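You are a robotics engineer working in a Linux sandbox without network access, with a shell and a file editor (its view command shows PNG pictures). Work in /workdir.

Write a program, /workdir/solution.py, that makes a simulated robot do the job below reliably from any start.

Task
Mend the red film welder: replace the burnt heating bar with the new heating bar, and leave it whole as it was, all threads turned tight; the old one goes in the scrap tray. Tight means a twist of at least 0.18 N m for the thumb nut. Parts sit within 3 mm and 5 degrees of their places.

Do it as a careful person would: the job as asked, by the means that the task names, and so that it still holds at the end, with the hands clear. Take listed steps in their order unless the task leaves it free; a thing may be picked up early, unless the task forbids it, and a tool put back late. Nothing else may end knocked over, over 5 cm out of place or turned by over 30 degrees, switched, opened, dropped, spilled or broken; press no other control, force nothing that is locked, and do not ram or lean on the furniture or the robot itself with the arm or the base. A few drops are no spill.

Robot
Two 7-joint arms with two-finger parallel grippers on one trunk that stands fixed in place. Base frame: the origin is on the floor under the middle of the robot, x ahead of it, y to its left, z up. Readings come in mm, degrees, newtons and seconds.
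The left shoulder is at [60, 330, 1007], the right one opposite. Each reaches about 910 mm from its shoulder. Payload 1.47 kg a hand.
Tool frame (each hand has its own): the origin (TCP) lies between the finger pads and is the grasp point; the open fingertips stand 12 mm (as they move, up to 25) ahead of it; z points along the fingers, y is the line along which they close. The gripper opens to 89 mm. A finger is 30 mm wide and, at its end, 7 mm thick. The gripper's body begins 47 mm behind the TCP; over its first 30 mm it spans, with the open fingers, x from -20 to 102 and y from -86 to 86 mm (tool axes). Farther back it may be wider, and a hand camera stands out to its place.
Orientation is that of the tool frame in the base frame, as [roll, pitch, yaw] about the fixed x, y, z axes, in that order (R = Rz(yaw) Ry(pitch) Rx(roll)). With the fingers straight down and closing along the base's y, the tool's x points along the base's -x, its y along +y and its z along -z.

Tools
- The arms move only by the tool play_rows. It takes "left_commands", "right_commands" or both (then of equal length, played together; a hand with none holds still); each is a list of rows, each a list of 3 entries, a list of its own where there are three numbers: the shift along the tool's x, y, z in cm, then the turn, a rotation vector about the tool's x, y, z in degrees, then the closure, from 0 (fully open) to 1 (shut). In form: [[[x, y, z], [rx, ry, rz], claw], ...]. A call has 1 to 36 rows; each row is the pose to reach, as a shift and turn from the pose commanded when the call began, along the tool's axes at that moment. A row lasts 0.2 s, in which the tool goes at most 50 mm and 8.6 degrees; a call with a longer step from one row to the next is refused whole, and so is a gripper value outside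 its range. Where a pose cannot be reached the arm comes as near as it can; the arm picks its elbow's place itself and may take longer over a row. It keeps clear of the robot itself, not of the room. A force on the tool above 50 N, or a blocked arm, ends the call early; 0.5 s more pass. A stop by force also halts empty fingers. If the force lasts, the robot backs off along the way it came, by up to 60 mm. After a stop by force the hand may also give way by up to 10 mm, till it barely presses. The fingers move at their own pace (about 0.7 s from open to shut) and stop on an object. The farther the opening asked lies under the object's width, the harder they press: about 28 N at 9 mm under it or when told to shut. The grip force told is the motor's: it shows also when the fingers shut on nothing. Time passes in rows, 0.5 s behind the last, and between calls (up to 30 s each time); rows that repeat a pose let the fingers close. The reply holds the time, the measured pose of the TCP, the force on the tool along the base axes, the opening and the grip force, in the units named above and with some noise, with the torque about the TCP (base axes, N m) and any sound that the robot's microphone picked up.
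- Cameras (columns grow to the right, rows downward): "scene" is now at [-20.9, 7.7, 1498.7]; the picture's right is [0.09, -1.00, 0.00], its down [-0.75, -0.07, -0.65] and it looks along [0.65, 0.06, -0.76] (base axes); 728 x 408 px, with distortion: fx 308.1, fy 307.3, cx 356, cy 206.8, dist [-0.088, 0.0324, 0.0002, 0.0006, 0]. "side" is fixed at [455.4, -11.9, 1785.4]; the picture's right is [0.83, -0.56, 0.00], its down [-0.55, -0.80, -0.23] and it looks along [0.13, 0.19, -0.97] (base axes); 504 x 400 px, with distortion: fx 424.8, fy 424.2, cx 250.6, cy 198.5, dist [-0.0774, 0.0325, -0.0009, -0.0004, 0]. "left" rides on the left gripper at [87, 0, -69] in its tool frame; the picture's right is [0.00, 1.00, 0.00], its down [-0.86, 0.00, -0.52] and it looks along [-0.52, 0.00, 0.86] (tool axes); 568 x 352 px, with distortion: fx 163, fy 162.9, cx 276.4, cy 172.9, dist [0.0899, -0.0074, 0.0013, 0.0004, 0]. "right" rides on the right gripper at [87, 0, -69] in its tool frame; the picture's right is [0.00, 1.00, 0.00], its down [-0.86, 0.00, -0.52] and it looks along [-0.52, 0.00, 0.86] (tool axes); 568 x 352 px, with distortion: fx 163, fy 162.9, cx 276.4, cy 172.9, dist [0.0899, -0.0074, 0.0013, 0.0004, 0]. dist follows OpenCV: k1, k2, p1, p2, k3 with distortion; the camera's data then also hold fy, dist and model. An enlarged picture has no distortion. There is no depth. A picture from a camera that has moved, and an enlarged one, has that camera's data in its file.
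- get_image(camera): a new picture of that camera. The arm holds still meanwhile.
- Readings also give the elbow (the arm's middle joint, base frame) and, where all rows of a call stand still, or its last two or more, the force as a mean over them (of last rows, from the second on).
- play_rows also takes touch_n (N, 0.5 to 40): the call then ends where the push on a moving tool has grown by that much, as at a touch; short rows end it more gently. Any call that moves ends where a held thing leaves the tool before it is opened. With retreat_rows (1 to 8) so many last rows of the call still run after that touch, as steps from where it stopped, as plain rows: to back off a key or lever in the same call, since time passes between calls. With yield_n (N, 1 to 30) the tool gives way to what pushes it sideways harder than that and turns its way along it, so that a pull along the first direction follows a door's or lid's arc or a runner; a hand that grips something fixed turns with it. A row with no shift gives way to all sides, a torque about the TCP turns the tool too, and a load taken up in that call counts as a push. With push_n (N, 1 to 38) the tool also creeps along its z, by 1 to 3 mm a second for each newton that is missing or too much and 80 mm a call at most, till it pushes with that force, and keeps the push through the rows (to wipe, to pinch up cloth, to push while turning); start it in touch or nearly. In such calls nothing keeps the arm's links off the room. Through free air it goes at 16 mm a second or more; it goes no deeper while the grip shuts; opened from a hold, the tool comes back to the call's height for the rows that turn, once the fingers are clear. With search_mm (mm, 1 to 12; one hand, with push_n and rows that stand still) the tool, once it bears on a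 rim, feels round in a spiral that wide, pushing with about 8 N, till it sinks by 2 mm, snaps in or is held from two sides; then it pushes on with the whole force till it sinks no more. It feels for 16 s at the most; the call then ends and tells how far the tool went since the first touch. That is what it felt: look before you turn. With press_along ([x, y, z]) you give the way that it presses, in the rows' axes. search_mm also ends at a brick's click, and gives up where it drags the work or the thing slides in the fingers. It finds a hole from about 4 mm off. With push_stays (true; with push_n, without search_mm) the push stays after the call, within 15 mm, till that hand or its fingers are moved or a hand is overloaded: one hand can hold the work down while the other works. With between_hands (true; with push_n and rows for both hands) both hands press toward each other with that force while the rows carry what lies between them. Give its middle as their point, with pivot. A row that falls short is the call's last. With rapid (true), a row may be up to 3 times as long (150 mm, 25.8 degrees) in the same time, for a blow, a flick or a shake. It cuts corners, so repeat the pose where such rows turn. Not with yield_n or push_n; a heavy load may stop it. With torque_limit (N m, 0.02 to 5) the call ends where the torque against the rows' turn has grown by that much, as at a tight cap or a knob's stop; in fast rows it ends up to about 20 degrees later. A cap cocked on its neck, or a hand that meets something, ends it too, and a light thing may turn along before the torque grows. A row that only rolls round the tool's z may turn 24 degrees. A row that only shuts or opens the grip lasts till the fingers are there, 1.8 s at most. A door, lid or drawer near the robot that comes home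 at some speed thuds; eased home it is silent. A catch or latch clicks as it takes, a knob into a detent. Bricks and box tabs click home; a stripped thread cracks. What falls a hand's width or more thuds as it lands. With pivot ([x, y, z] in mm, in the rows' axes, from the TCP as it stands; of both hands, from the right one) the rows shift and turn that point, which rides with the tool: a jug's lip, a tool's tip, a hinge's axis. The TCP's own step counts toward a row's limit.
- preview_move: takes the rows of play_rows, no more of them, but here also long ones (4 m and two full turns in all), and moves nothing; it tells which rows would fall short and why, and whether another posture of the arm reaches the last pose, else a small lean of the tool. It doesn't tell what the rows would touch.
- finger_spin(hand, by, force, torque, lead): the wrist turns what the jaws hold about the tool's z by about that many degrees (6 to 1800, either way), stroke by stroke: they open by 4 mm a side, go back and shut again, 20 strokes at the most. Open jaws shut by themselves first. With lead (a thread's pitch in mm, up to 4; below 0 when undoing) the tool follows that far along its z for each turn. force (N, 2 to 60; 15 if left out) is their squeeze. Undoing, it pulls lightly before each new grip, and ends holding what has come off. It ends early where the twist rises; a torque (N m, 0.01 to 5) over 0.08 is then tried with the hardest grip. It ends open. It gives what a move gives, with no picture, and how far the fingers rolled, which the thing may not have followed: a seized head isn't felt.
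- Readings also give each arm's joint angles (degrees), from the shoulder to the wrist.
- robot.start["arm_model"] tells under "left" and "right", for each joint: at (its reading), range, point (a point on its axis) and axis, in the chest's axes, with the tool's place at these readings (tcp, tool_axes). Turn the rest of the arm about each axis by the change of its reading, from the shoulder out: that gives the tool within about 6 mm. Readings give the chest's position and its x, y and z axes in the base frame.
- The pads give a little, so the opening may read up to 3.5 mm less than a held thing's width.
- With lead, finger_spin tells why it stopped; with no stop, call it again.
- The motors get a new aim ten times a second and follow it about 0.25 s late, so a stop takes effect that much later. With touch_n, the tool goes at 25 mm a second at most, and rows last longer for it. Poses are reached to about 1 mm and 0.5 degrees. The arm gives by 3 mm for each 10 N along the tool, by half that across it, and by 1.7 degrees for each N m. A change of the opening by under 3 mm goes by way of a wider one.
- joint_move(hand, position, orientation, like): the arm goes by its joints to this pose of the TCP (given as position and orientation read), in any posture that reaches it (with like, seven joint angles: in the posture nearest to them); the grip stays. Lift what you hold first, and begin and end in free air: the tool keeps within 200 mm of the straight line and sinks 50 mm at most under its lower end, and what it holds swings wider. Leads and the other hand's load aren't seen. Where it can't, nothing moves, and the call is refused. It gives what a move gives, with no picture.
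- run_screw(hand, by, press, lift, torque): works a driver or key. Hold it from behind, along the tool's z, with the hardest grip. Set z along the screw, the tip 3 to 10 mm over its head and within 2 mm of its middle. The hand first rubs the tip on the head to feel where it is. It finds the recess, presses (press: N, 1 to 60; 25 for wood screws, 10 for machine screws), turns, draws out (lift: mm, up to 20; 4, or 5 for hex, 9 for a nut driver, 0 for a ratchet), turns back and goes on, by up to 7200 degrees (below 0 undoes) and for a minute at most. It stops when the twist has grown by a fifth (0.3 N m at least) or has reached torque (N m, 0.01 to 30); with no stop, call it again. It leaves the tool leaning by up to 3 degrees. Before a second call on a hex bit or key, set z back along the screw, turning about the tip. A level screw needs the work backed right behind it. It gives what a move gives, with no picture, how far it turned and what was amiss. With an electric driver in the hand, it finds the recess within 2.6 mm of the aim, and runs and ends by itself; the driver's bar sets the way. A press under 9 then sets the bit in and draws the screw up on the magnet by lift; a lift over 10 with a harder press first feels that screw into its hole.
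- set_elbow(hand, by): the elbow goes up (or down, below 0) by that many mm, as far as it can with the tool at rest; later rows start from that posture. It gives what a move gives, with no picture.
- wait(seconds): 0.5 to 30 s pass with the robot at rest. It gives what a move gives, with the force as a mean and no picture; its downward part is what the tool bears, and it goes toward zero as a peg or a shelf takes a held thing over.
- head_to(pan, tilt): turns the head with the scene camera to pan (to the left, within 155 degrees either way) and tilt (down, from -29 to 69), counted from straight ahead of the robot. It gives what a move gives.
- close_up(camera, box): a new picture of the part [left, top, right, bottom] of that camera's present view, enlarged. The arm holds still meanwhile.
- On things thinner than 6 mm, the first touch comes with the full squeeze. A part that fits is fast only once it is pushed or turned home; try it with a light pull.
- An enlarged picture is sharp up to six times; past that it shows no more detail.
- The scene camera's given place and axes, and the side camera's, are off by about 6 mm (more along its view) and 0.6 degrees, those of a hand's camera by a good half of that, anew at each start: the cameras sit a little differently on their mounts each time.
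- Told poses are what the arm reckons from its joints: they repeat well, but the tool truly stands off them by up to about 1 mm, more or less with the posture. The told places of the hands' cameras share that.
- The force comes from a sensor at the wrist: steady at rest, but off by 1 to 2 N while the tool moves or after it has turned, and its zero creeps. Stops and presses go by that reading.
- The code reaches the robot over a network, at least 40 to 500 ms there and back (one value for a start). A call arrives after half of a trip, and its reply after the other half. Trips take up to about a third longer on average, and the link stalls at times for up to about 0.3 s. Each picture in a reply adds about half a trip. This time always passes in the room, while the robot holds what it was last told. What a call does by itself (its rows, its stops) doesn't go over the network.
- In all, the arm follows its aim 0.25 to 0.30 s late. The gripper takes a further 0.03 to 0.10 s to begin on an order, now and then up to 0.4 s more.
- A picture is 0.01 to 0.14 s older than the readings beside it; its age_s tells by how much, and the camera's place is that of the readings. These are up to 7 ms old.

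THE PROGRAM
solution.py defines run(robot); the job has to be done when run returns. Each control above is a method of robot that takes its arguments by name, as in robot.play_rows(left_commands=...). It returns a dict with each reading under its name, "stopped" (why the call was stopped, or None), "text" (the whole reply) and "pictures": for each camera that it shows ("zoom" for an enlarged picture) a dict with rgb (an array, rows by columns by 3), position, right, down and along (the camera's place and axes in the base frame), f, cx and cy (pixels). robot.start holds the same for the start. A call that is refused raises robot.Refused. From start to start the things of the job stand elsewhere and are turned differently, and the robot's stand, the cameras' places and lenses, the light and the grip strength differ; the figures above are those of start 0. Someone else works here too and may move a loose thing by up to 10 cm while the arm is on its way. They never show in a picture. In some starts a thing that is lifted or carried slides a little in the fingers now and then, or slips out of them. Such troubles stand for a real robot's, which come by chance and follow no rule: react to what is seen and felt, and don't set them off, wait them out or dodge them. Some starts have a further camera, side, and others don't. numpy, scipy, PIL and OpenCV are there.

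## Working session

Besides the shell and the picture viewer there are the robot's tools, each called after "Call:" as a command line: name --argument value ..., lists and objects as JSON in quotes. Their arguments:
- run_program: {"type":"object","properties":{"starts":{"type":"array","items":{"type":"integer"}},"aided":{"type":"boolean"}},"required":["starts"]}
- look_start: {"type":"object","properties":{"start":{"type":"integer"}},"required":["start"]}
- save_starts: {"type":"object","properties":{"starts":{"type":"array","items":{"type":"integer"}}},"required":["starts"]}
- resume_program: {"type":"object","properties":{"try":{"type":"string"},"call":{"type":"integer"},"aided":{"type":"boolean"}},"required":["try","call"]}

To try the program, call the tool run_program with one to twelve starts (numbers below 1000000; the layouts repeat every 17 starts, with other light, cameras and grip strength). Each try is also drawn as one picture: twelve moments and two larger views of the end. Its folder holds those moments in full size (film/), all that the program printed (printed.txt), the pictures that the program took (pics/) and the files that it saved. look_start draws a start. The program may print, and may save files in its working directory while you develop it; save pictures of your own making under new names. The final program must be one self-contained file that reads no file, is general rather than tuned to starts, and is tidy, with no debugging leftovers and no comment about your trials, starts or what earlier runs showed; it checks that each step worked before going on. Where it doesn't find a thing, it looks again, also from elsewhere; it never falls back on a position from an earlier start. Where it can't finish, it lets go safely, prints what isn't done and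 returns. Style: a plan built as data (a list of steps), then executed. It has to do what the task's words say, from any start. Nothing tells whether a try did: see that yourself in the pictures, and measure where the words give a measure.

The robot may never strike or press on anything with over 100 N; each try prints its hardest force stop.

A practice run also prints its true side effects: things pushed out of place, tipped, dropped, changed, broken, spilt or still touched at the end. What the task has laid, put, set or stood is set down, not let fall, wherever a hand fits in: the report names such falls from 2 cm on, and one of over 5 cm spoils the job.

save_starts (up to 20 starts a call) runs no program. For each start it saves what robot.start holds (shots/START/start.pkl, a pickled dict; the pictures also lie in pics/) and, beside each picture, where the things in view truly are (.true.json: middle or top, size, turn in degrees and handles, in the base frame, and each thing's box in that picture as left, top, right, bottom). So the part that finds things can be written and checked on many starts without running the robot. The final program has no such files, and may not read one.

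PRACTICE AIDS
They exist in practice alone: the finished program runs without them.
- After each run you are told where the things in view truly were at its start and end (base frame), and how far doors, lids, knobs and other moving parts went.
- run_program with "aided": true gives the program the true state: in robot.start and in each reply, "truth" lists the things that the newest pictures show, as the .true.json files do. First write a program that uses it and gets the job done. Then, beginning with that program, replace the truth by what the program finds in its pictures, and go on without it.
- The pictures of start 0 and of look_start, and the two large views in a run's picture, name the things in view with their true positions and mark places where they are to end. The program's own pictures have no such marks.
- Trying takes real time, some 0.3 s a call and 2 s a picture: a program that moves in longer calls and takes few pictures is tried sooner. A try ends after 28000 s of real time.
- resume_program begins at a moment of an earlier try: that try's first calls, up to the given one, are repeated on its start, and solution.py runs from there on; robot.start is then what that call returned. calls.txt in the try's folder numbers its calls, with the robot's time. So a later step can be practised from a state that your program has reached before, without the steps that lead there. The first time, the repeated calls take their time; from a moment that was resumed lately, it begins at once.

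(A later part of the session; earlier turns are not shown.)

```bash
cd /workdir; cat dev/p3_parts.py dev/p4_bench.py
```

```text
# ---------------------------------------------------------------- the things

BOARD_TOP, TABLE_TOP = 740.0, 730.0
BED_TOP, SLEEVE_TOP, STUD_TOP = 784.0, 799.7, 811.0
TRAY_FLOOR, TRAY_RIM, RAIL_TOP = 744.0, 765.0, 750.0
HOLE_X = 95.0

# Shapes in frames that lie on the floor; the welder's is midway between its studs, with x away from the hinge.
BOARD = block(880, 340, BOARD_TOP - 1, BOARD_TOP)
TRAY = block(260, 85, BOARD_TOP, TRAY_RIM)
TRAY_WALLS = ([block(260, 3, BOARD_TOP, TRAY_RIM, y=y) for y in (-41, 41)]
              + [block(3, 85, BOARD_TOP, TRAY_RIM, x=x) for x in (-128.5, 128.5)])
RAILS = [block(230, 10, BOARD_TOP, RAIL_TOP, y=y) for y in (-55, 55)]
WELDER_BASE = block(298, 74, 747, BED_TOP, x=-30)
WELDER_STACK = block(224, 28, BED_TOP, 798)
WELDER_HINGE = block(32, 44, 780, 831, x=-162)
ARM_FRAME = Fit(np.array([-162.0, 0.0, 825.0]), Rotation.from_euler('y', -112, degrees=True).as_matrix())
WELDER_ARM = block(270, 34, -10, 12, x=130).on(ARM_FRAME)
ARM_PAD = block(160, 20, -22, -10, x=162).on(ARM_FRAME)
ARM_HANDLE = block(70, 30, 12, 24, x=228).on(ARM_FRAME)
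UNDER_ARM = block(130, 40, TABLE_TOP, BED_TOP, x=-215)

NUT_MARK = Mark(polyline([14 * unit(30 * k)[:2] for k in range(13)], 1.8) + ring(3.3, 24, 1.3), 14.0, (0, 10, 20))
BAR_MARK = Mark(ring(3.8, 24) + polyline([(-18, 9), (12, 9), (12, -9), (-18, -9)], 2.0), 7.0)
COVER_MARK = Mark(ring(3.8, 24) + polyline([(-18, 13), (17, 13), (17, -13), (-18, -13)], 2.5), 8.0)
BED_END = (polyline([(-22, 15), (15, 15)], 3.0) + polyline([(15, 15), (15, -15)], 1.2)
           + polyline([(15, -15), (-22, -15)], 3.0)).on(level((0, 0), 0, BED_TOP - STUD_TOP))
STUD_IN_BED = Stud(BED_END, 3.0, thread=STUD_TOP - SLEEVE_TOP)
STUD_IN_BAR = replace(STUD_IN_BED, covers=(block(214, 18, BED_TOP - STUD_TOP, 792 - STUD_TOP, x=-HOLE_X),))
STUD_IN_COVER = replace(STUD_IN_BED, outline=COVER_MARK.outline.on(level((0, 0), 0, 800 - STUD_TOP)), firm=False)


@dataclass(eq=False)
class Part:
    """A loose part. Its frame lies in its top face; lies is 'welder', 'bench', 'hand' or 'tray'."""
    name: str
    size: tuple
    mark: Mark
    contrast: tuple
    seat: np.ndarray
    lies: str = 'welder'
    fit: Fit = None

    @property
    def is_nut(self):
        return self.mark is NUT_MARK

    @property
    def holes(self):
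        return [level((0, 0), 0)] if self.is_nut else [level((HOLE_X, 0), 0), level((-HOLE_X, 0), 180)]

    @property
    def outline(self):
        if self.is_nut:
            return self.mark.outline
        return sum((self.mark.outline.on(hole) for hole in self.holes), rectangle(*self.size[:2], 6.0))

    @property
    def box(self):
        return block(*self.size[:2], -self.size[2], 0)

    @property
    def bottom(self):
        return self.box.on(self.fit).corners()[:, 2].min()

    def balls(self, fit):
        length, width, height = self.size
        centres = [(x, 0, -height / 2) for x in np.linspace(-1, 1, 1 if self.is_nut else 13) * (length - width) / 2]
        return np.column_stack([fit.place(centres), np.full(len(centres), width / 2 + 1)])

    def hold(self, turn, along, lean):
        """Where the part lies in the tool's frame when the fingertips take it just above its underside."""
        from_corner = FINGER_HALF_WIDTH - 0.3 * abs(lean)
        above = (1.8 if self.is_nut else 0.8) + from_corner * math.sin(math.radians(abs(lean)))
        pose = pose_with([-0.3 * lean, 0, TIP], np.array([along, 0, above - self.size[2]]), turn, lean)
        return level((0, 0), 0).within(frame_of(pose))

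    def rolled(self, fit, roll):
        """The fit turned about the middle line of the part's underside."""
        return fit.moved([0, 0, -self.size[2], roll, 0, 0]).moved([0, 0, self.size[2], 0, 0, 0])


def find_block(view, shade, box, near, within, step=4, margin=20.0):
    """A first guess at a block's frame, from its colour."""
    chart = Map(view, FLAT * near + UP * box.centre[2], within + box.half[0] + margin, max(4.0, box.half[0] / 60))
    fit = match_patch(chart, shade(chart.rgb), 2 * box.half[:2], range(0, 180, step), margin, within)
    return level(fit.position, fit.yaw)


def find_welder(view, near, within, yaw=None):
    base, shade = find_block(view, redness, WELDER_BASE, near, within), redness(view.rgb)
    yaws = (base.yaw, base.yaw + 180) if yaw is None else (yaw + wrap(base.yaw - yaw, 180),)
    fits = [fit_shape(view, shade, [WELDER_BASE, WELDER_ARM], [WELDER_STACK, ARM_PAD, ARM_HANDLE],
                      level(base.position - WELDER_BASE.centre[0] * unit(yaw), yaw)) for yaw in yaws]
    return max(fits, key=lambda fit: fit.support)


def find_tray(view, near, within):
    return fit_shape(view, yellowness(view.rgb), [TRAY], [], find_block(view, yellowness, TRAY, near, within))


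def find_board(view, near):
    return fit_shape(view, warmth(view.rgb), [BOARD], [], find_block(view, warmth, BOARD, near, 330, 3, 35.0))


def find_rails(view, bar):
    chart = Map(view, FLAT * bar.position + UP * (RAIL_TOP - 3), 230.0, 2.0)
    light = chart.tones[..., 1]
    groove = ramp(cv2.morphologyEx(light, cv2.MORPH_BLACKHAT, np.ones((13, 13))), 0.05, 0.25)
    rails = match_patch(chart, groove, (150, 10), bar.yaw + 90 + np.arange(-20, 21, 2), 10, 120, pair=110)
    return Fit(FLAT * rails.position, rails.axes, rails.support)


def search_part(view, part, near, within, top):
    """Likely places of a part that lies flat with its top at this height, the best first."""
    centre = FLAT * near + UP * top
    chart = Map(view, centre, within + part.outline.radius, max(1.5, within / 180, 0.8 / view.scale_at(centre)))
    if not chart.valid.any():
        return []
    shade = ramp(chart.standing_out(part.contrast, 70), 0.06, 0.2)
    spots = ramp(np.abs(chart.standing_out((0, 1, 0), 15)), 0.04, 0.25)
    angles = np.arange(0, 1 if part.is_nut else 180, 2)
    places = [match_patch(chart, shade, part.size[:2], angles, 10, within)]
    if not part.is_nut:
        places.append(match_patch(chart, spots, (5, 5), angles, 3, within, pair=2 * HOLE_X).moved([0, 0, 0, 0, 0, 90]))
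    places += match_outline(chart, part.outline, angles[::2], within, 1.2, 0.08, 4, 12)
    fits = [fit_outline([view], part.outline, place, np.array([5, 5, 1, 0, 0, 3]), (4.0, 2.0, 1.0)) for place in places]
    for fit in fits:
        face = chart.mean(shade, part.box.on(fit).distance(chart.points) < 1.5)
        aparts = [np.linalg.norm(chart.points - hole.on(fit).position, axis=-1) for hole in part.holes]
        holes = np.mean([chart.mean(spots, apart < 3) - chart.mean(spots, np.abs(apart - 6.5) < 1.5) for apart in aparts])
        fit.support = (fit.support + 0.5 * face + 0.7 * ramp(holes, 0, 0.6)) / 2.2 * min(fit.seen + 0.3, 1)
    return sorted(fits, key=lambda fit: -fit.support)


# ---------------------------------------------------------------- the bench, and where the hands can work on it

HOVER = 40.0
TRAVEL_HEIGHT = 866.0
NUT_GAP = 37.0
RELAY_COST, RELAY_SPOTS = 30.0, 16
NUT_TURNS = [yaw_matrix(turn) for turn in range(0, 360, 30)]


@dataclass
class Carry:
    """A planned grasp with the place it leads to; in a relay that is a place from which the part is taken anew."""
    cost: float
    hand: Hand = None
    hold: Fit = None
    target: Fit = None
    relay: bool = False


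@dataclass
class Strokes:
    """How a nut is turned: by which hand, with what lean, and between which headings."""
    cost: float
    hand: Hand
    lean: float
    low: float
    high: float


class Bench:
    """What is known of the things on the bench."""

    def __init__(self):
        self.board = self.welder = self.tray = self.rails = None
        self.inner_nut = Part('thumb nut at the hinge', (28, 28, 14), NUT_MARK, (1, 0, -1), np.array([-HOLE_X, 0, 814]))
        self.outer_nut = Part('outer thumb nut', (28, 28, 14), NUT_MARK, (1, 0, -1), np.array([HOLE_X, 0, 814]))
        self.cover = Part('bar cover', (224, 26, 8), COVER_MARK, (-1, 0, 1), np.array([0, 0, 800]))
        self.old_bar = Part('burnt heating bar', (214, 18, 8), BAR_MARK, (-1, 0, 0), np.array([0, 0, 792]))
        self.new_bar = Part('new heating bar', (214, 18, 8), BAR_MARK, (0, 0, 1), np.array([0, 0, 792]), 'bench')
        self.nuts = [self.inner_nut, self.outer_nut]
        self.parts = self.nuts + [self.cover, self.old_bar, self.new_bar]
        self.kept = {}

    def seat(self, part):
        return Fit(self.welder.place(part.seat), self.welder.axes)

    def set_welder(self, welder):
        for part in self.parts:
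            if part.lies == 'welder':
                part.fit = (part.fit.within(self.welder) if part.fit else Fit(part.seat, np.eye(3))).on(welder)
        self.welder = welder

    def stud_mark(self, nut):
        """What shows on top of a nut's stud, and where in the welder's frame."""
        outward = bearing(nut.seat)
        if nut.lies == 'welder':
            return NUT_MARK, level(nut.seat, outward, nut.fit.position[2])
        on_bar = 'welder' in (self.old_bar.lies, self.new_bar.lies)
        mark = STUD_IN_COVER if self.cover.lies == 'welder' else STUD_IN_BAR if on_bar else STUD_IN_BED
        return mark, level(nut.seat, outward, STUD_TOP)

    def welder_boxes(self):
        return [box.on(self.welder) for box in (WELDER_BASE, WELDER_HINGE, WELDER_ARM, ARM_PAD, ARM_HANDLE)]

    def boxes(self, without=None, stack=True):
        """What the hands must not run into."""
        boxes = self.welder_boxes() + [box.on(self.tray) for box in TRAY_WALLS]
        boxes += [block(4000, 4000, 0, BOARD_TOP)] + [block(224, 28, BED_TOP, 814).on(self.welder)] * stack
        boxes += [box.on(self.rails) for box in RAILS if self.rails]
        return boxes + [part.box.on(part.fit) for part in self.parts if part is not without and part.lies == 'bench']

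    def strain(self, hand, part, hold, fits, gap):
        """The poses with the part at each fit, and a cost for each: endless where it can't be used."""
        poses = hand.poses_for(hold, fits)
        above, high = raised(poses, HOVER), poses.copy()
        high[:, 2] = np.maximum(above[:, 2], TRAVEL_HEIGHT)
        reach = np.min([hand.spare_reach(at) for at in (poses, high)], axis=0)
        room, usable = np.zeros(len(poses)), reach > 4
        floors = np.round([fit.place([0, 0, -part.size[2]])[2] for fit in fits])
        for floor in set(floors[usable]):
            these = usable & (floors == floor)
            boxes = [box for box in self.boxes(part, stack=bool(floor < BED_TOP - 2)) if box.top > floor + 2]
            room[these] = np.min([hand.clearance(at[these], boxes, gap, part.balls(hold)) for at in (poses, above, high)], axis=0)
        cost = np.maximum(0, 20 - reach) + 2 * np.maximum(0, 25 - room) + 0.03 * np.abs(poses[:, 3] - hand.azimuth(poses))
        return poses, np.where(room > 4, cost, np.inf)

    def choose(self, hand, part, hold, options):
        """The cheapest of some options (fit, cost), as (cost, pose, fit)."""
        if not options:
            return np.inf, None, None
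        if part.is_nut:
            options = [(Fit(fit.position, fit.axes @ turn), cost) for fit, cost in options for turn in NUT_TURNS]
        fits, costs = zip(*options)
        poses, strains = self.strain(hand, part, hold, fits, part.size[1] + 12)
        best = np.argmin(strains + costs)
        return strains[best] + costs[best], poses[best], fits[best]

    def pick_options(self, part):
        on_rails = part.lies == 'bench' and part.bottom > BOARD_TOP + 6 and not part.is_nut
        return [(part.rolled(part.fit, roll), 2.5 * abs(roll)) for roll in ((0, -6, 6, -12, 12, -18, 18) if on_rails else (0,))]

    def seat_options(self, part):
        """A part goes back with its ends as they lie; turned end for end only where it must."""
        seat = self.seat(part)
        return [(seat, 0.0), (seat.moved([0, 0, 0, 0, 0, 180]), 150.0)]

    def tray_options(self, part):
        return [(part.rolled(level(self.tray.place([x, y, 0]), self.tray.yaw + turn, TRAY_FLOOR + part.size[2]), roll),
                 0.5 * abs(x) + 0.5 * abs(y) + 1.2 * abs(roll))
                for turn in (0, 180) for x in (0, -7, 7) for y in (0, -9, 9, -18, 18) for roll in range(-32, 33, 8)]

    def free_options(self, part, hands, count=100):
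        """Free places on the board or across the rails that all these hands may reach, the best first."""
        along = self.welder.yaw + wrap(self.board.yaw - self.welder.yaw, 180)
        step = 20 if part.is_nut else 15
        grid = self.board.place([(x, y, BOARD_TOP) for x in range(-420, 421, step) for y in range(-150, 151, step)])
        layers = [(grid, yaw) for yaw in ([along] if part.is_nut else along + np.arange(-90, 90, 15))]
        if self.rails and not part.is_nut:
            grid = self.rails.place([(x, y, RAIL_TOP) for x in range(-50, 51, 10) for y in range(-30, 31, 10)])
            layers.append((grid, along + wrap(self.rails.yaw + 90 - along, 180)))
        boxes = self.boxes(part) + [TRAY.on(self.tray)]
        kept = [other.box.on(fit) for other, fit in self.kept.items() if part in self.parts[:3] and other is not part]
        options = []
        for grid, yaw in layers:
            balls = part.balls(level((0, 0), yaw, part.size[2]))
            spots = grid[:, None] + balls[:, :3]
            inside = (BOARD.half[:2] - np.abs(self.board.local(spots)[..., :2])).min(axis=-1) + 5
            near = [inside] + [box.distance(spots) for box in boxes if box.top > grid[0, 2] + 1]
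            room = (np.min(near, axis=0) - balls[:, 3]).min(axis=1)
            far = np.max([np.linalg.norm((grid - hand.shoulder)[:, :2], axis=1) for hand in hands], axis=0)
            cost = (0.08 * np.linalg.norm((grid - self.welder.position)[:, :2], axis=1) + 2 * np.maximum(0, 40 - room)
                    + 0.7 * np.maximum(0, far - 670) + 0.2 * abs(yaw - along))
            cost += 0.8 * np.maximum(0, 110 - UNDER_ARM.on(self.welder).distance(grid))
            for box in kept:
                cost += 6 * np.maximum(0, 35 - (box.distance(spots) - balls[:, 3]).min(axis=1))
            options += [(cost[k], grid[k], yaw) for k in np.flatnonzero((room > 12) & (far < 820))]
        options.sort(key=lambda option: option[0])
        return [(level(place, yaw + turn, place[2] + part.size[2]), cost + 0.3 * turn)
                for cost, place, yaw in options[:count] for turn in ((0,) if part.is_nut else (0, 180))]

    def parking_options(self, part, hands):
        return [option for hand in hands for option in self.free_options(part, [hand], 250 if part.is_nut else 80)]

    def plan_carry(self, part, hands, sources, targets, leans=(0, -10, 10, -20, 20)):
        """The cheapest way for one hand to take a part from one of the sources to one of the targets."""
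        grips = itertools.product(*(((15,), (0,), leans) if part.is_nut else ((0, 180), (0, -20, 20, -40, 40), leans)))
        starts, best = [], Carry(np.inf)
        for (turn, along, lean), hand in itertools.product(grips, hands if targets else ()):
            hold = part.hold(turn, along, lean)
            cost = 0.5 * abs(along) + 1.5 * abs(lean) + 15 * (not hand.calibrated)
            starts.append(Carry(cost + self.choose(hand, part, hold, sources)[0], hand, hold))
        for start in sorted(starts, key=lambda start: start.cost):
            if start.cost + min(cost for _, cost in targets) >= best.cost:
                break
            cost, _, target = self.choose(start.hand, part, start.hold, targets)
            if start.cost + cost < best.cost:
                best = Carry(start.cost + cost, start.hand, start.hold, target)
        return best

    def plan_fetch(self, part, hands, takers, targets, **limits):
        """The first carry of a part toward a target for one of the takers.

        Where that is easier, the part is first set down between the hands and then taken anew.
        """
        sources = self.pick_options(part)
        best = self.plan_carry(part, takers, sources, targets, **limits)
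        if best.cost < RELAY_COST + 30:
            return best
        spots = self.free_options(part, hands, 30) + self.free_options(part, takers[:1], 5)
        for spot, cost in sorted(spots, key=lambda option: option[1])[:RELAY_SPOTS]:
            cost += RELAY_COST
            if cost < best.cost:
                cost += self.plan_carry(part, takers, [(spot, 0.0)], targets, **limits).cost
            if cost < best.cost:
                first = self.plan_carry(part, hands, sources, [(spot, cost)])
                if first.cost < best.cost:
                    best = Carry(first.cost, first.hand, first.hold, spot, relay=True)
        return best

    def keep_room(self, hands):
        """Keep places for the long parts that are still to be moved, so that others are not laid there."""
        self.kept = {}
        for bar, targets in ((self.new_bar, self.seat_options), (self.old_bar, self.tray_options)):
            carry = self.plan_fetch(bar, hands, hands, targets(bar))
            if carry.relay:
                self.kept[bar] = carry.target
        cover = self.cover
        carry = self.plan_carry(cover, hands, self.pick_options(cover), self.parking_options(cover, hands))
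        if carry.hand:
            self.kept[cover] = carry.target

    def plan_strokes(self, nut, hands):
        """The ways to turn a nut on its stud, the best first."""
        plans = []
        for hand, lean in itertools.product(hands, (0, 8, 14, 20, 26, 32, 38)):
            place = self.seat(nut).position
            headings = hand.azimuth(place) + np.arange(-135, 136, 5)
            fits = [level(place, heading - 15, place[2]) for heading in headings]
            poses, strains = self.strain(hand, nut, nut.hold(15, 0, lean), fits, NUT_GAP)
            runs, count = ndimage.label(np.isfinite(strains) & (hand.spare_reach(raised(poses, 6)) > 12))
            for run in (headings[runs == k + 1] for k in range(count)):
                if np.ptp(run) >= 90:
                    cost = 7000 / (np.ptp(run) - 30) + 40 * (lean > 0) + 2 * lean + 45 * (not hand.calibrated)
                    plans.append(Strokes(cost, hand, lean, run[0], run[-1]))
        if not plans:
            raise Trouble(f'no hand can turn the {nut.name}')
        return sorted(plans, key=lambda plan: plan.cost)

    def viewpoint(self, hand, points, wish, gap, room=12.0):
        """The pose nearest to the wished one from which the hand's camera sees the points."""
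        shifts = (0, -20, 20, -40, 40, -70, 70, -110, 110, -160, 160)
        changes = np.array(list(itertools.product(shifts, shifts, (0, 25, 60, 110), (0, -20, 20, -45, 45), (0, 15))), float)
        costs = np.linalg.norm(changes * [1, 1, 1.3, 1.2, 2.5], axis=1)
        poses = wish + np.column_stack([changes[:, :3] @ yaw_matrix(wish[3]).T, changes[:, 3:], np.zeros(len(changes))])
        boxes = self.boxes()
        for batch in np.array_split(poses[np.argsort(costs, kind='stable')], 12):
            batch = batch[(hand.spare_reach(batch) > 5) & hand.sees(batch, points, gap)]
            if len(batch):
                batch = batch[hand.clearance(batch, boxes, gap) > room]
            if len(batch):
                return batch[0]
        raise Trouble(f'the {hand.name} hand cannot get a view')
```

```bash
cd /workdir; sed -n 1,330p dev/p5_job.py
```

```text
# ---------------------------------------------------------------- the work

SURE = 0.6
PITCH = 1.0
THREAD_TURN = 2200.0
SNUG_TWIST, TIGHT_TWISTS = 0.16, (0.34, 0.26)
CALIBRATION_LOOKS = [(-110, (0, 0, 55)), (-60, (85, 50, 75)), (0, (0, 0, 55)), (0, (60, -70, 120)),
                     (60, (90, -30, 65)), (110, (0, 0, 55))]


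def found(fit):
    return fit.support > SURE and fit.seen > 0.7


class Job:
    """The steps of the repair and the skills they are made of."""

    def __init__(self, robot):
        self.robot, self.bench = robot, Bench()
        self.hands = [Hand(robot, 'left'), Hand(robot, 'right')]
        self.scene_welder = None

    # Moving.

    def check_hold(self, hand):
        part = hand.held
        if part and hand.gap < part.size[1] - 6:
            part.fit, part.lies, hand.held = hand.hold.on(hand.frame), 'lost', None
            raise Trouble(f'the {part.name} slipped out of the fingers')

    def shift(self, hand, *waypoints, **options):
        """A move that nothing should stop."""
        stopped = hand.move(*waypoints, **options)
        self.check_hold(hand)
        if stopped:
            raise Trouble(f'the {hand.name} hand was stopped: {stopped}')

    def feel(self, hand, pose, step, force=3.0):
        """A move that ends at a touch. Tells whether there was one."""
        stopped = hand.move(pose, step=step, touch_n=force)
        self.check_hold(hand)
        return bool(stopped)

    def go(self, hand, pose, gap=None):
        """Through free air to a pose, with the other hand out of the way."""
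        for other in self.hands:
            if other is not hand and flat_distance(other.aim, other.rest) > 30:
                self.travel(other, other.rest, None)
        self.travel(hand, pose, gap)

    def travel(self, hand, pose, gap):
        gap = hand.opening if gap is None or hand.held else gap
        way = hand.route(pose, self.bench.boxes(), TRAVEL_HEIGHT, max(gap, hand.gap))
        pace = {} if hand.held else dict(step=65.0, turn=16.0, rapid=True)
        self.shift(hand, *way, gap=gap, rest=1, **pace)

    def go_to_see(self, hand, points, wish, gap=None):
        gap = hand.gap if gap is None or hand.held else gap
        self.go(hand, self.bench.viewpoint(hand, points, wish, gap, 10 if hand.calibrated else 18), gap)

    # Finding things from afar.

    def draw_back(self):
        """Bring both hands in toward the robot, clear of the bench and of the head camera's view."""
        for hand in self.hands:
            near = at_height(hand.aim, max(hand.aim[2], hand.rest[2]))
            near[0] = min(near[0], hand.rest[0])
            self.shift(hand, near, hand.rest, gap=FULL_GAP, step=65.0, turn=16.0, rapid=True)

    def scene_close_up(self, whole, points):
        return View(self.robot.close_up(camera='scene', box=whole.box_round(points))['pictures']['zoom'])

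    def scene_view(self):
        """The head camera's picture with the welder in it; the head is turned until that is so."""
        pan, tilt = self.hands[0].reply['head pan, tilt']
        for aside in (0, 30, -30, 60, -60, 100, -100):
            if aside:
                self.robot.head_to(pan=float(np.clip(pan + aside, -150, 150)), tilt=tilt)
            whole = View(self.robot.get_image(camera='scene')['pictures']['scene'])
            ahead = whole.position + unit(bearing(whole.axes[:, 2])) * 700
            welder = find_welder(whole, ahead, 650)
            if welder.support > 0.45 and welder.seen > 0.9:
                return whole, welder
        raise Trouble('the welder is nowhere to be seen')

    def survey(self):
        bench = self.bench
        self.draw_back()
        whole, welder = self.scene_view()
        view = self.scene_close_up(whole, block(1000, 460, BOARD_TOP, 900).on(find_board(whole, welder.position)).corners())
        welder, board = find_welder(view, welder.position, 60, welder.yaw), find_board(view, welder.position)
        tray = find_tray(view, board.position, 450)
        if min(welder.support, board.support, tray.support) < 0.45:
            raise Trouble('welder, board and tray are not all to be seen')
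        bench.set_welder(welder)
        bench.board, bench.tray, self.scene_welder = board, tray, welder
        bar = self.search_scene(whole, bench.new_bar, RAIL_TOP)
        bench.new_bar.fit = level(bar.position, welder.yaw + wrap(bar.yaw - welder.yaw, 180), bar.position[2])
        rails = find_rails(view, bar)
        bench.rails = rails if rails.support > 0.15 else None

    def leave_out_known(self, view, part):
        bench = self.bench
        known = [other.box.on(other.fit) for other in bench.parts if other is not part and other.lies != 'lost' and other.fit]
        for box in bench.welder_boxes() + known:
            view.hide(box.corners())
        return view

    def search_scene(self, whole, part, floor):
        """Look for a part all over the board with the head camera."""
        bench, top = self.bench, floor + part.size[2]
        view = self.leave_out_known(self.scene_close_up(whole, BOARD.on(bench.board).corners()), part)
        view.keep(BOARD.on(bench.board).corners(0.98) + UP * (top - BOARD_TOP))
        view.hide(TRAY.on(bench.tray).corners(1.05))
        fits = []
        for rough in search_part(view, part, bench.board.position, 440, top)[:2]:
            close = self.scene_close_up(whole, block(380, 380, floor, top).on(level(rough.position, 0)).corners())
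            fits += search_part(self.leave_out_known(close, part), part, rough.position, 70, top)[:1]
        if not any(fit.support > 0.5 for fit in fits):
            raise Trouble(f'the {part.name} is nowhere to be seen')
        return max(fits, key=lambda fit: fit.support)

    # Finding things closely, with a hand's camera.

    @staticmethod
    def sight(hand, mark, guess, within, at_load=False):
        edges = guess.place(mark.edges(guess.local(hand.eye.on(hand.frame).position)).points)
        view = hand.look(np.vstack([edges + (within + 2) * unit(angle) for angle in range(0, 360, 90)]), at_load)
        return view, mark.find(view, guess, within)

    def look_from_above(self, hand, points, height=190.0):
        place = points.mean(axis=0)
        wish, gap = pose_with([65, 0, height], place, hand.azimuth(place)), hand.gap if hand.held else FULL_GAP
        self.go(hand, self.bench.viewpoint(hand, points, wish, gap, 35), gap)
        return hand.look()

    def refind_welder(self, hand):
        """Find the welder by its colour. A new place counts only when two looks agree on it."""
        bench, seen = self.bench, self.bench.welder
        for height in (170, 210, 190):
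            view = self.look_from_above(hand, seen.place([(x, 0, BED_TOP) for x in (-130, 119)]), height)
            welder = find_welder(view, seen.position, 150, seen.yaw)
            if welder.support > 0.6 and welder.seen >= 0.4:
                if flat_distance(welder.position, seen.position) < 25:
                    return bench.set_welder(welder)
                seen = welder
        raise Trouble('the welder is not where it was')

    def locate_welder(self, hand, nuts, wish, gap=None):
        """Find the welder by the tops of these nuts' studs, from about the wished pose."""
        bench = self.bench
        for within in (5, 14, 14):
            marks = [bench.stud_mark(nut) for nut in nuts]
            self.go_to_see(hand, np.vstack([mark.rim(at.on(bench.welder).position, 5) for mark, at in marks]), wish, gap)
            sights = [self.sight(hand, mark, at.on(bench.welder), within) for mark, at in marks]
            if all(found(fit) for _, fit in sights):
                welder, miss = fit_sightings([(at.position, view, fit.position) for (_, at), (view, fit) in zip(marks, sights)],
                                             bench.welder, np.array([20, 20, 0, 0, 0, 5 if len(nuts) > 1 else 0]))
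                if miss < 0.8:
                    bench.set_welder(welder)
                    for nut, (_, fit) in zip(nuts, sights):
                        if nut.lies == 'welder':
                            nut.fit = Fit(nut.fit.position, fit.axes)
                    return
            if within > 5:
                before = bench.welder
                self.refind_welder(hand)
                wish = np.append(bench.welder.place(before.local(wish[:3])), wish[3:])
        raise Trouble('the studs cannot be made out')

    def measure(self, hand, part, guess, within, freedom):
        """A part's place from close-ups of its holes, or None."""
        sights = [self.sight(hand, part.mark, hole.on(guess), within, part is hand.held) for hole in part.holes]
        if not all(found(fit) for _, fit in sights):
            return None
        start = Fit(guess.position, sights[0][1].axes) if part.is_nut else guess
        fit, _ = fit_sightings([(hole.position, view, seen.position) for hole, (view, seen) in zip(part.holes, sights)], start, freedom)
        fit = fit_outline([view for view, _ in sights], part.outline, fit, np.minimum(freedom, 2), (0.8, 0.5))
        return fit if fit.support > SURE else None

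    def measure_held(self, hand):
        """See where the part now lies in the fingers."""
        part = hand.held
        freedom = np.array([5, 5, 1, 0, 0, 10] if part.is_nut else [8, 0.5, 1, 0, 3, 0.5])
        for within in (6, 25):
            fit = self.measure(hand, part, hand.hold.on(hand.frame), within, freedom)
            if fit:
                hand.hold = fit.within(hand.frame)
                return True
        return False

    def hole_rims(self, part, fit, more=3.0):
        return np.vstack([part.mark.rim(hole.on(fit).position, more) for hole in part.holes])

    def locate_part(self, hand, part, wish, gap):
        """Find a loose part from about the wished pose. Tells whether it lies where it was thought to."""
        self.go_to_see(hand, self.hole_rims(part, part.fit), wish, gap)
        fit = self.measure(hand, part, part.fit, 12, np.array([15, 15, 0.3, 0, 0, 10]))
        if fit:
            part.fit = fit
        else:
            self.refind_part(hand, part)
        return bool(fit)

    def refind_part(self, hand, part):
        """Look for a part round its last place."""
        top = part.fit.position[2] if part.lies == 'bench' else BOARD_TOP + part.size[2]
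        view = self.leave_out_known(self.look_from_above(hand, (FLAT * part.fit.position + UP * top)[None]), part)
        fits = search_part(view, part, part.fit.position, 150, top)
        if not fits or fits[0].support < 0.5:
            raise Trouble(f'the {part.name} is not to be seen')
        part.fit = level(fits[0].position, part.fit.yaw + wrap(fits[0].yaw - part.fit.yaw, 180), top)
        part.lies = 'bench'

    def calibrate(self, hand, part):
        """Learn how a hand's camera sits, by looking from all round at the welder's studs or at a part's holes."""
        bench = self.bench
        if part.lies == 'welder':
            self.refind_welder(hand)
            marks, frame = [bench.stud_mark(nut) for nut in bench.nuts], bench.welder
        else:
            self.refind_part(hand, part)
            marks, frame = [(part.mark, hole) for hole in part.holes], part.fit
        main, at = min(marks, key=lambda pair: flat_distance(pair[1].on(frame).position, hand.shoulder))
        looks = sorted(CALIBRATION_LOOKS, key=lambda look: look[0] * hand.side)
        sightings, misses = [], []
        for turn, spot in looks:
            place = at.on(frame).position
            self.go_to_see(hand, main.rim(place, 8), pose_with(spot, place, hand.azimuth(place) + turn), 70.0)
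            for mark, hole in marks:
                if hand.sees(hand.pose[None], mark.rim(hole.on(frame).position, 3), hand.gap)[0]:
                    view, fit = self.sight(hand, mark, hole.on(frame), 8 if len(sightings) > 4 else 20)
                    sightings += [(hole.position, view, fit.position)] * found(fit)
            if sightings:
                hand.camera_fix, frame, misses = solve_camera(sightings, frame)
        good = sum(miss < 0.5 for miss in misses)
        if good < 5 or good < len(misses) - 2:
            hand.camera_fix = np.zeros(6)
            raise Trouble(f'the pictures of the {hand.name} camera do not agree')
        hand.calibrated = True
        if part.lies == 'welder':
            self.correct_survey(level(frame.position, frame.yaw))
        else:
            part.fit = level(frame.position, frame.yaw, part.fit.position[2])

    def correct_survey(self, welder):
        """The head camera is off by about the same for all that it saw."""
        bench, seen = self.bench, self.scene_welder
        bench.set_welder(welder)
        if seen and flat_distance(welder.position, seen.position) < 40:
            for fit in filter(None, (bench.board, bench.tray, bench.rails, bench.new_bar.fit)):
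                fit.position = fit.position + FLAT * (welder.position - seen.position)
        self.scene_welder = None

    # Taking and setting down.

    def take(self, hand, part, pose, gap):
        """Go down round a part and shut the fingers on it."""
        self.go(hand, raised(pose, HOVER), gap)
        if self.feel(hand, pose, 5, 6.0) and hand.pose[2] > pose[2] + 2:
            self.shift(hand, raised(pose, HOVER))
            raise Trouble(f'the fingers met something beside the {part.name}')
        hand.settle(pose, within=0.9)
        hand.set_gap(0)
        if abs(hand.gap - part.size[1] + 1) > 3.5:
            hand.set_gap(gap)
            self.shift(hand, raised(pose, HOVER))
            raise Trouble(f'the fingers did not get the {part.name}')

    def pick(self, hand, part, hold):
        """Lift a part. Tells False where it had moved, so that the grasp has to be planned anew."""
        bench, gap = self.bench, part.size[1] + 16
        if not hand.calibrated:
            self.calibrate(hand, part)
            return False
        wish = raised(bench.choose(hand, part, hold, bench.pick_options(part))[1], HOVER)
        if part.lies == 'welder':
            self.locate_welder(hand, bench.nuts, wish, 60.0)
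        elif not self.locate_part(hand, part, wish, 60.0):
            return False
        cost, pose, _ = bench.choose(hand, part, hold, bench.pick_options(part))
        if not np.isfinite(cost):
            return False
        self.take(hand, part, pose, gap)
        self.lift(hand, part, hold)
        return True

    def lift(self, hand, part, hold):
        hand.held, hand.hold, part.lies = part, hold, 'hand'
        top = raised(hand.aim, HOVER)
        self.shift(hand, raised(top, -8), step=4)
        self.shift(hand, top)

    def lower(self, hand, pose):
        """Lower a held part to about the pose, until it bears. Tells how far above the pose that was."""
        if not self.feel(hand, raised(pose, 4), 5, 5.0) and not self.feel(hand, raised(pose, -3), 0.8):
            self.feel(hand, raised(pose, -14), 1.2)
        return hand.pose[2] - pose[2]

    def release(self, hand, lies):
        part = hand.held
        part.fit, part.lies, hand.held = hand.hold.on(hand.frame), lies, None
        hand.set_gap(part.size[1] + 12)
        self.shift(hand, raised(hand.aim, HOVER), step=15)

    def set_down(self, hand, options, lies):
        """Set the held part down at the best of the places that options() gives."""
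        bench, part, tried = self.bench, hand.held, []
        for _ in range(4):
            free = [option for option in options() if all(flat_distance(option[0].position, spot) > 30 for spot in tried)]
            cost, pose, target = bench.choose(hand, part, hand.hold, free)
            if not np.isfinite(cost):
                break
            self.go(hand, raised(pose, HOVER))
            if self.measure_held(hand):
                pose = hand.poses_for(hand.hold, [target])[0]
                self.shift(hand, raised(pose, HOVER - 10))
            if self.lower(hand, pose) < 4:
                self.release(hand, lies)
                part.fit = level(part.fit.position, part.fit.yaw, target.position[2])
                return
            tried.append(target.position)
            self.shift(hand, raised(pose, HOVER))
        raise Trouble(f'there is nowhere to set the {part.name} down')

    def holder(self, part):
        return next((hand for hand in self.hands if hand.held is part), None)
```

```bash
cd /workdir; sed -n 330,600p dev/p5_job.py; cat dev/p9_debug.py
```

```text
    def fetch(self, part, targets, takers=None, **limits):
        """Get a part into a hand that can take it to one of the places that targets() gives."""
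        bench, takers = self.bench, takers or self.hands
        for _ in range(8):
            if self.holder(part):
                return self.holder(part)
            if part.lies == 'lost':
                self.refind_part(min(self.hands, key=lambda hand: flat_distance(hand.shoulder, part.fit.position)), part)
            carry = bench.plan_fetch(part, self.hands, takers, targets(), **limits)
            if not carry.hand:
                raise Trouble(f'the {part.name} is out of reach')
            if self.pick(carry.hand, part, carry.hold) and carry.relay:
                self.set_down(carry.hand, lambda: [(carry.target, 0.0)] + bench.free_options(part, self.hands, 30), 'bench')
        raise Trouble(f'the {part.name} could not be picked up')

    # The nuts.

    def turning_pose(self, nut, axis, lean, heading, top):
        """The pose at which a point of the tool lies on a nut's stud at this height."""
        return pose_with(axis, FLAT * self.bench.seat(nut).position + UP * top, heading, lean)

    def stroke(self, hand, nut, axis, lean, by, pace, press=0.0, **options):
        """Turn the held nut about its stud, following the thread. Returns the angle turned and what stopped it."""
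        first, top = hand.aim[3], frame_of(hand.aim).place(axis)[2]
        pace, turns = min(pace, 8.3) if lean else pace, [0.0]
        while turns[-1] < abs(by):
            left = abs(by) - turns[-1]
            turns.append(turns[-1] + min(pace, 5.0 * len(turns), left, max(5.0, 0.6 * left)))
        stopped = hand.play([self.turning_pose(nut, axis, lean, first + turn, top - press + turn * PITCH / 360)
                             for turn in np.sign(by) * np.array(turns[1:])], **options)
        turned = hand.aim[3] - first
        nut.fit = level(nut.fit.position, nut.fit.yaw + turned,
                        np.clip(nut.fit.position[2] + turned * PITCH / 360, nut.seat[2], nut.seat[2] + 6))
        if stopped and 'torque' not in stopped:
            hand.set_gap(NUT_GAP)
            raise Trouble(f'turning the {nut.name} was stopped: {stopped}')
        return abs(turned), stopped

    def regrip(self, hand, nut, axis, lean, heading):
        """Open, swing back round the nut to a heading, and shut again."""
        headings = np.linspace(hand.aim[3], heading, 2 + int(abs(heading - hand.aim[3]) / (8.3 if lean else 23.5)))[1:]
        poses = [self.turning_pose(nut, axis, lean, at, nut.fit.position[2]) for at in headings]
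        stopped = hand.play([hand.aim] + poses + [poses[-1]] * 2, [NUT_GAP] * (len(poses) + 2) + [0.0])
        if stopped or abs(hand.gap - nut.size[1] + 1) > 3.5:
            hand.set_gap(NUT_GAP)
            raise Trouble(f'the fingers lost the {nut.name}')

    @staticmethod
    def on_flats(nut, heading, way):
        """The first heading from this one on, going this way, at which the fingers meet the nut's flats."""
        return heading + way * ((way * (nut.fit.yaw + 15 - heading)) % 30)

    def holds_fast(self, hand):
        """Pull lightly: a nut on its thread holds the hand back."""
        start, height = hand.aim.copy(), hand.pose[2]
        self.shift(hand, raised(start, 1.6), step=0.8, rest=2)
        fast = hand.pose[2] - height < 0.9
        if fast:
            self.shift(hand, start)
        return fast

    def grip_on_stud(self, nut, way):
        """Take hold of a nut that sits on its stud, at the start of a stroke that goes this way."""
        bench = self.bench
        plan = bench.plan_strokes(nut, self.hands)[0]
        if not plan.hand.calibrated:
            self.calibrate(plan.hand, nut)
            plan = bench.plan_strokes(nut, [plan.hand])[0]
        hand, lean, low, high = plan.hand, plan.lean, plan.low, plan.high
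        axis = nut.hold(15, 0, lean).position
        start = low if way > 0 else high
        wish = self.turning_pose(nut, axis, lean, start + 15 * way, nut.fit.position[2] + HOVER)
        self.locate_welder(hand, [nut], wish, 60.0)
        self.take(hand, nut, self.turning_pose(nut, axis, lean, self.on_flats(nut, start, way), nut.fit.position[2]), 42.0)
        return hand, axis, lean, low, high

    def unscrew(self, nut):
        hand, axis, lean, low, high = self.grip_on_stud(nut, 1)
        first, total = hand.aim[3], (nut.fit.position[2] - nut.seat[2]) * 360 / PITCH
        while total < 2.5 * THREAD_TURN:
            total += self.stroke(hand, nut, axis, lean, 30 * ((high - first) // 30), 23.5)[0]
            if total > THREAD_TURN and not self.holds_fast(hand):
                return self.lift(hand, nut, nut.hold(15, 0, lean))
            self.regrip(hand, nut, axis, lean, first)
        hand.set_gap(NUT_GAP)
        raise Trouble(f'the {nut.name} does not come off')

    def slip_on_stud(self, hand, nut, lean, heading):
        """Lower the held nut over its stud, to where the thread begins."""
        bench, resting = self.bench, STUD_TOP + nut.size[2]
        for attempt in range(10):
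            if attempt % 5 == 0:
                self.locate_welder(hand, [nut], self.turning_pose(nut, hand.hold.position, lean, heading, resting + 16))
                if not self.measure_held(hand):
                    raise Trouble(f'the {nut.name} cannot be made out in the fingers')
            above = self.turning_pose(nut, hand.hold.position, lean, heading, resting + 2.5)
            above[:3] += unit(heading + 90 * attempt) * 0.8 * bool(attempt % 5)
            if attempt % 5 == 0:
                self.go(hand, raised(above, 14))
            self.shift(hand, above, step=6, rest=1)
            hand.settle(above)
            self.feel(hand, raised(hand.aim, -10), 0.7)
            if hand.pose[2] < above[2] - 5.5:
                nut.fit, nut.lies, hand.held = hand.hold.on(hand.frame), 'welder', None
                nut.fit = level(bench.seat(nut).position, nut.fit.yaw, nut.seat[2] + 6)
                hand.aim = hand.pose.copy()
                return hand.hold.position
            self.shift(hand, raised(above, 14 * (attempt % 5 == 4)), step=6)
        raise Trouble(f'the {nut.name} does not go over its stud')

    def tighten(self, hand, nut, axis, lean, low, high):
        """Turn a nut slowly against its seat. Tells whether it stood up to the twist."""
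        for twist in TIGHT_TWISTS:
            hand.set_gap(NUT_GAP + 6)
            _, fit = self.sight(hand, NUT_MARK, nut.fit, 3)
            if fit.support > SURE:
                nut.fit = level(nut.fit.position, fit.yaw, nut.fit.position[2])
            self.regrip(hand, nut, axis, lean, self.on_flats(nut, np.clip(hand.aim[3], low + 80, high), -1))
            if self.stroke(hand, nut, axis, lean, -45, 3.0, torque_limit=twist)[1]:
                return True
        return False

    def run_down(self, hand, nut, axis, lean, low, high):
        total = 0.0
        while total < 1.8 * THREAD_TURN:
            turned, stopped = self.stroke(hand, nut, axis, lean, -30 * ((hand.aim[3] - low) // 30), 12.0,
                                          0.7 * (total < 900), torque_limit=SNUG_TWIST)
            total += turned
            axis = nut.hold(15, 0, lean).position
            if stopped and self.tighten(hand, nut, axis, lean, low, high):
                return total
            self.regrip(hand, nut, axis, lean, self.on_flats(nut, high, -1))
        hand.set_gap(NUT_GAP)
        raise Trouble(f'the {nut.name} does not get tight')

    # The steps.

    def prepare(self):
        bench = self.bench
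        hand = bench.plan_strokes(bench.outer_nut, self.hands)[0].hand
        self.calibrate(hand, bench.outer_nut)
        bench.keep_room(self.hands)

    def take_off_nut(self, nut):
        if nut.lies == 'welder':
            self.unscrew(nut)
        self.lay_aside(nut)

    def lay_aside(self, part):
        bench = self.bench
        if part.lies == 'bench':
            return
        hand = self.fetch(part, lambda: bench.parking_options(part, self.hands))
        self.set_down(hand, lambda: bench.parking_options(part, [hand]), 'bench')

    def scrap(self, part):
        bench = self.bench
        hand = self.fetch(part, lambda: bench.tray_options(part))
        for _ in range(3):
            view = self.look_from_above(hand, bench.tray.place([(x, 0, TRAY_RIM) for x in (-130, 130)]), 130)
            tray = find_tray(view, bench.tray.position, 140)
            moved = flat_distance(tray.position, bench.tray.position)
            if tray.support > 0.6:
                bench.tray = tray
                if moved < 20:
                    return self.set_down(hand, lambda: bench.tray_options(part), 'tray')
        raise Trouble('the scrap tray is not to be seen')

    def fit_on_studs(self, part):
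        bench = self.bench
        hand = self.fetch(part, lambda: bench.seat_options(part))
        clear = STUD_TOP + part.size[2] - part.seat[2]

        def seated():
            cost, pose, _ = bench.choose(hand, part, hand.hold, bench.seat_options(part))
            if not np.isfinite(cost):
                self.lay_aside(part)
                raise Trouble(f'the {part.name} has to be taken hold of anew')
            return pose

        for _ in range(3):
            self.locate_welder(hand, bench.nuts, raised(seated(), clear + 18))
            if not self.measure_held(hand):
                raise Trouble(f'the {part.name} cannot be made out in the fingers')
            pose = seated()
            self.go(hand, raised(pose, clear + 16))
            self.shift(hand, raised(pose, clear + 2.5), step=6, rest=1)
            hand.settle(raised(pose, clear + 2.5))
            before = hand.hold
            if not self.feel(hand, raised(hand.aim, -9.5), 0.8) and self.measure_held(hand) and hand.hold.within(before).tilt < 1.5:
                if self.lower(hand, at_height(hand.aim, pose[2])) < 2.5:
                    self.release(hand, 'welder')
                    part.fit = Fit(bench.seat(part).position, part.fit.axes)
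                    return
            self.shift(hand, raised(pose, clear + 18), step=5)
        raise Trouble(f'the {part.name} does not go over the studs')

    def screw_on(self, nut):
        bench = self.bench
        if nut.lies == 'welder':
            hand, axis, lean, low, high = self.grip_on_stud(nut, -1)
        else:
            seat = [(bench.seat(nut), 0.0)]
            if self.holder(nut):
                self.lay_aside(nut)
            plan = min(bench.plan_strokes(nut, self.hands)[:5],
                       key=lambda plan: plan.cost + bench.plan_fetch(nut, self.hands, [plan.hand], seat, leans=(plan.lean,)).cost)
            hand, lean, low, high = plan.hand, plan.lean, plan.low, plan.high
            self.fetch(nut, lambda: seat, [hand], leans=(lean,))
            axis = self.slip_on_stud(hand, nut, lean, high - 5)
        self.run_down(hand, nut, axis, lean, low, high)
        hand.set_gap(NUT_GAP + 6)
        self.shift(hand, raised(hand.aim, HOVER), step=15)

    def clear_hands(self):
        for hand in self.hands:
            if flat_distance(hand.aim, hand.rest) > 30:
                self.travel(hand, hand.rest, None)

    def recover(self):
        """After a trouble: bring an empty hand up out of the work."""
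        for hand in self.hands:
            if hand.aim[2] < TRAVEL_HEIGHT:
                if not hand.held and hand.opening < 20:
                    hand.set_gap(NUT_GAP)
                hand.move(at_height(hand.aim, TRAVEL_HEIGHT), step=10)


def make_plan(job):
    """The steps in their order: (name, action, parts)."""
    bench = job.bench
    return [
        ('look over the bench', job.survey, ()),
        ('look closely at the welder', job.prepare, ()),
        ('take off the outer thumb nut', job.take_off_nut, (bench.outer_nut,)),
        ('take off the thumb nut at the hinge', job.take_off_nut, (bench.inner_nut,)),
        ('lay the bar cover aside', job.lay_aside, (bench.cover,)),
        ('put the burnt heating bar in the scrap tray', job.scrap, (bench.old_bar,)),
        ('fit the new heating bar', job.fit_on_studs, (bench.new_bar,)),
        ('fit the bar cover', job.fit_on_studs, (bench.cover,)),
        ('screw on the thumb nut at the hinge', job.screw_on, (bench.inner_nut,)),
        ('screw on the outer thumb nut', job.screw_on, (bench.outer_nut,)),
        ('take the hands clear', job.clear_hands, ()),
    ]


def run(robot):
    job = Job(robot)
    plan = make_plan(job)
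    for number, (name, step, parts) in enumerate(plan):
        for _ in range(4):
            try:
                step(*parts)
                break
            except Trouble as trouble:
                print(f'{name}: {trouble}')
                job.recover()
        else:
            print('Not done: ' + '; '.join(name for name, _, _ in plan[number:]))
            return
    print('The welder is mended.')


# ================================================================ development aids
import pickle, time, traceback, sys
LOG, TEXT, CLOCK = [], [], [0.0]
np.set_printoptions(precision=2, suppress=True, linewidth=200)
def say(*a):
    TEXT.append('%7.1f ' % CLOCK[0] + ' '.join(str(x) for x in a))
def brief(x):
    if isinstance(x, Fit): return 'Fit(%s y%.1f t%.1f s%.2f/%.2f)' % (x.position, x.yaw, x.tilt, x.support, x.seen)
    if isinstance(x, Carry): return 'Carry(%.0f %s hold %s to %s %s)' % (x.cost, brief(x.hand), brief(x.hold), brief(x.target), 'RELAY' * x.relay)
    if isinstance(x, list) and x and isinstance(x[0], Strokes): return '[%s, %d, %.0f, %.0f]' % (x[0].hand.name, x[0].lean, x[0].low, x[0].high)
    if isinstance(x, list) and x and isinstance(x[0], tuple) and len(x) > 5: return 'options'
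    if isinstance(x, (Part, Hand)): return x.name
    if isinstance(x, (tuple, list)): return '[' + ', '.join(brief(y) for y in x[:5]) + ']'
    if isinstance(x, (float, np.floating)): return '%.2f' % x
    if isinstance(x, np.ndarray) and x.size > 8: return '...'
    if isinstance(x, (View, Mark, Outline, Box)) or callable(x): return '.'
    return str(x)
def packed(v):
    p = {k: x for k, x in v.picture.items() if k != 'rgb'}
    return dict(p=p, png=cv2.imencode('.png', v.rgb)[1], free=cv2.imencode('.png', v.free)[1], position=v.position, axes=v.axes, hand=getattr(v, 'dbg', None))
def plain(x):
    if isinstance(x, Fit): return ('fit', x.position, x.axes, x.support, x.seen)
    if isinstance(x, View): return packed(x)
    if isinstance(x, Mark): return [k for k, v in globals().items() if v is x][0]
    if isinstance(x, (Part, Hand)): return x.name
    if isinstance(x, (list, tuple)): return [plain(y) for y in x]
    return None if callable(x) or isinstance(x, (Job, Bench)) else x
DEPTH = [0]
def traced(f, name, keep=False, enter=False):
    def g(*a, **k):
        args = [x for x in a if not isinstance(x, (Job, Bench))]
        if enter: say('  ' * DEPTH[0] + '>', name, brief(args))
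        DEPTH[0] += 1; t0 = time.process_time()
        try:
            r = f(*a, **k)
        except Trouble as e:
            say('  ' * (DEPTH[0] - 1) + '!', name, e); raise
        finally:
            DEPTH[0] -= 1
        dt = time.process_time() - t0
        if keep: LOG.append((name, CLOCK[0], plain(args), plain(r)))
        if not enter or r is not None: say('  ' * DEPTH[0] + ('#%d' % (len(LOG) - 1) if keep else '<'), name, '' if enter else brief(args), '->', brief(r), 'cpu %.1f' % dt if dt > 1 else '')
        return r
    return g
_look = Hand.look
def look(self, *a):
    v = _look(self, *a); v.dbg = (self.name, self.pose.copy(), self.gap, self.camera_fix.copy(), plain(self.held), plain(self.hold)); return v
Hand.look = look
_mark_find = Mark.find
Stud.find = traced(Stud.find, 'find', True)
_traced_find = traced(_mark_find, 'find', True)
Mark.find = lambda self, *a: (_mark_find if isinstance(self, Stud) else _traced_find)(self, *a)
for n in ('find_welder', 'find_tray', 'find_board', 'find_rails', 'search_part'):
    globals()[n] = traced(globals()[n], n, True)
_solve = solve_camera
def solve_camera(s, g):
    r = _solve(s, g); say('      camera', r[0], brief(r[1]), r[2]); return r
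_sightings = fit_sightings
def fit_sightings(*a):
    r = _sightings(*a); say('      sightings', brief(r)); return r
for n in ('plan_strokes', 'plan_fetch'):
    setattr(Bench, n, traced(getattr(Bench, n), n))
for n, f in list(vars(Job).items()):
    if callable(f) and not isinstance(f, staticmethod) and n not in ('__init__', 'check_hold', 'shift', 'travel', 'go', 'holder', 'other', 'turning_pose', 'hole_rims', 'sight', 'leave_out_known', 'scene_close_up', 'go_to_see', 'feel', 'regrip', 'stroke'):
        setattr(Job, n, traced(f, n, enter=True))
class Spy:
    def __init__(self, robot): self.r = robot; self.start = robot.start; self.Refused = robot.Refused; self.n = 0; self.truth = {}
    def __getattr__(self, name):
        def call(**k):
            r = getattr(self.r, name)(**k); self.n += 1
            CLOCK[0] = r.get('t', CLOCK[0])
            if name == 'play_rows':
                h = 'left' if 'left_commands' in k else 'right'; o = r[h + '_orientation']
                extra = r['text'].split('head pan')[1].split('\n', 1)[1:] if 'head pan' in r['text'] else ''
                extra = ' '.join(x for x in (extra[0].split('\n') if extra else []) if x.strip() and 'truth' not in x and not x.startswith('stopped'))[:200]
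                say('  ' * DEPTH[0] + 'c%d %s n%d' % (self.n, h[0], len(k[h + '_commands'])), {a: b for a, b in k.items() if 'commands' not in a and a != 'rapid'} or '', r[h + '_position'], o, 'g%.1f/%.0f' % (r[h + '_finger_gap'], r[h + '_grip_force']),
                    'F', r.get(h + '_mean force', r[h + '_contact_force']), 'T', r[h + '_ft_torque'], 'STOP ' + r['stopped'][:70] if r['stopped'] else '', extra)
            for t in r.get('truth', []):
                if 'centre' in t:
                    key = t['name'] + (str(round(t['centre'][1] / 90)) if 'nut' in t['name'] else ''); now = (t['centre'], t.get('yaw'), t.get('tilt'), t.get('now'))
                    if self.truth.get(key) != now: self.truth[key] = now; say('          truth', t['name'], *now[:3])
            return r
        return call
_route = Hand.route
def route(self, goal, *a):
    try: return _route(self, goal, *a)
    except Trouble:
        P = np.array([self.aim, goal, at_height(self.aim, max(866, self.aim[2])), at_height(goal, max(866, goal[2]))]); say('route', P.tolist(), self.spare_reach(P), self.clearance(P, a[0])); raise
Hand.route = route
STATES, RESUME, HOOK = {}, None, None
def enc(x):
    if isinstance(x, Fit): return ('F', x.position.copy(), x.axes.copy())
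    if isinstance(x, (Part, Hand)): return ('N', x.name)
    if isinstance(x, dict): return ('D', [(enc(k), enc(v)) for k, v in x.items() if not isinstance(k, str) or k not in ('robot', 'rgb', 'pictures', 'truth', 'mark', 'bench', 'hands')])
    if isinstance(x, list): return [enc(y) for y in x]
    return x.copy() if isinstance(x, np.ndarray) else x
def dec(x, names):
    if isinstance(x, list): return [dec(y, names) for y in x]
    if isinstance(x, tuple) and x and isinstance(x[0], str):
        return Fit(x[1], x[2]) if x[0] == 'F' else names[x[1]] if x[0] == 'N' else {dec(k, names): dec(v, names) for k, v in x[1]}
    return x
_init, _plan = Job.__init__, make_plan
def init(self, robot):
    if not RESUME: return _init(self, robot)
    self.robot, self.bench, self.hands = robot, Bench(), [Hand.__new__(Hand) for _ in range(2)]
    names = {p.name: p for p in self.bench.parts}; names.update(left=self.hands[0], right=self.hands[1])
    for o, s in zip([self, self.bench] + self.hands + self.bench.parts, RESUME['objects']): vars(o).update(dec(s, names))
    for h in self.hands: h.robot = robot; h.lens['rgb'] = np.zeros((352, 568, 3), np.uint8)
    robot.n = RESUME['call']
Job.__init__ = init
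def make_plan(job):
    def saving(i, step):
        def g(*a):
            STATES.setdefault(i, dict(step=i, call=job.robot.n, objects=[enc(vars(o)) for o in [job, job.bench] + job.hands + job.bench.parts]))
            say('STEP', i, 'call', job.robot.n)
            return step(*a)
        return g
    if HOOK: return [('hook', HOOK, (job,))]
    return [(n, saving(i, s), a) for i, (n, s, a) in enumerate(_plan(job))][RESUME['step'] if RESUME else 0:RESUME.get('stop') if RESUME else None]
_run = run
def run(robot):
    try:
        _run(Spy(robot))
    except Exception:
        print(traceback.format_exc()[-900:]); say(traceback.format_exc())
    print('t=%.0f' % CLOCK[0])
    open('trace.txt', 'w').write('\n'.join(TEXT)); pickle.dump(LOG, open('log.pkl', 'wb')); pickle.dump(STATES, open('states.pkl', 'wb'))
```

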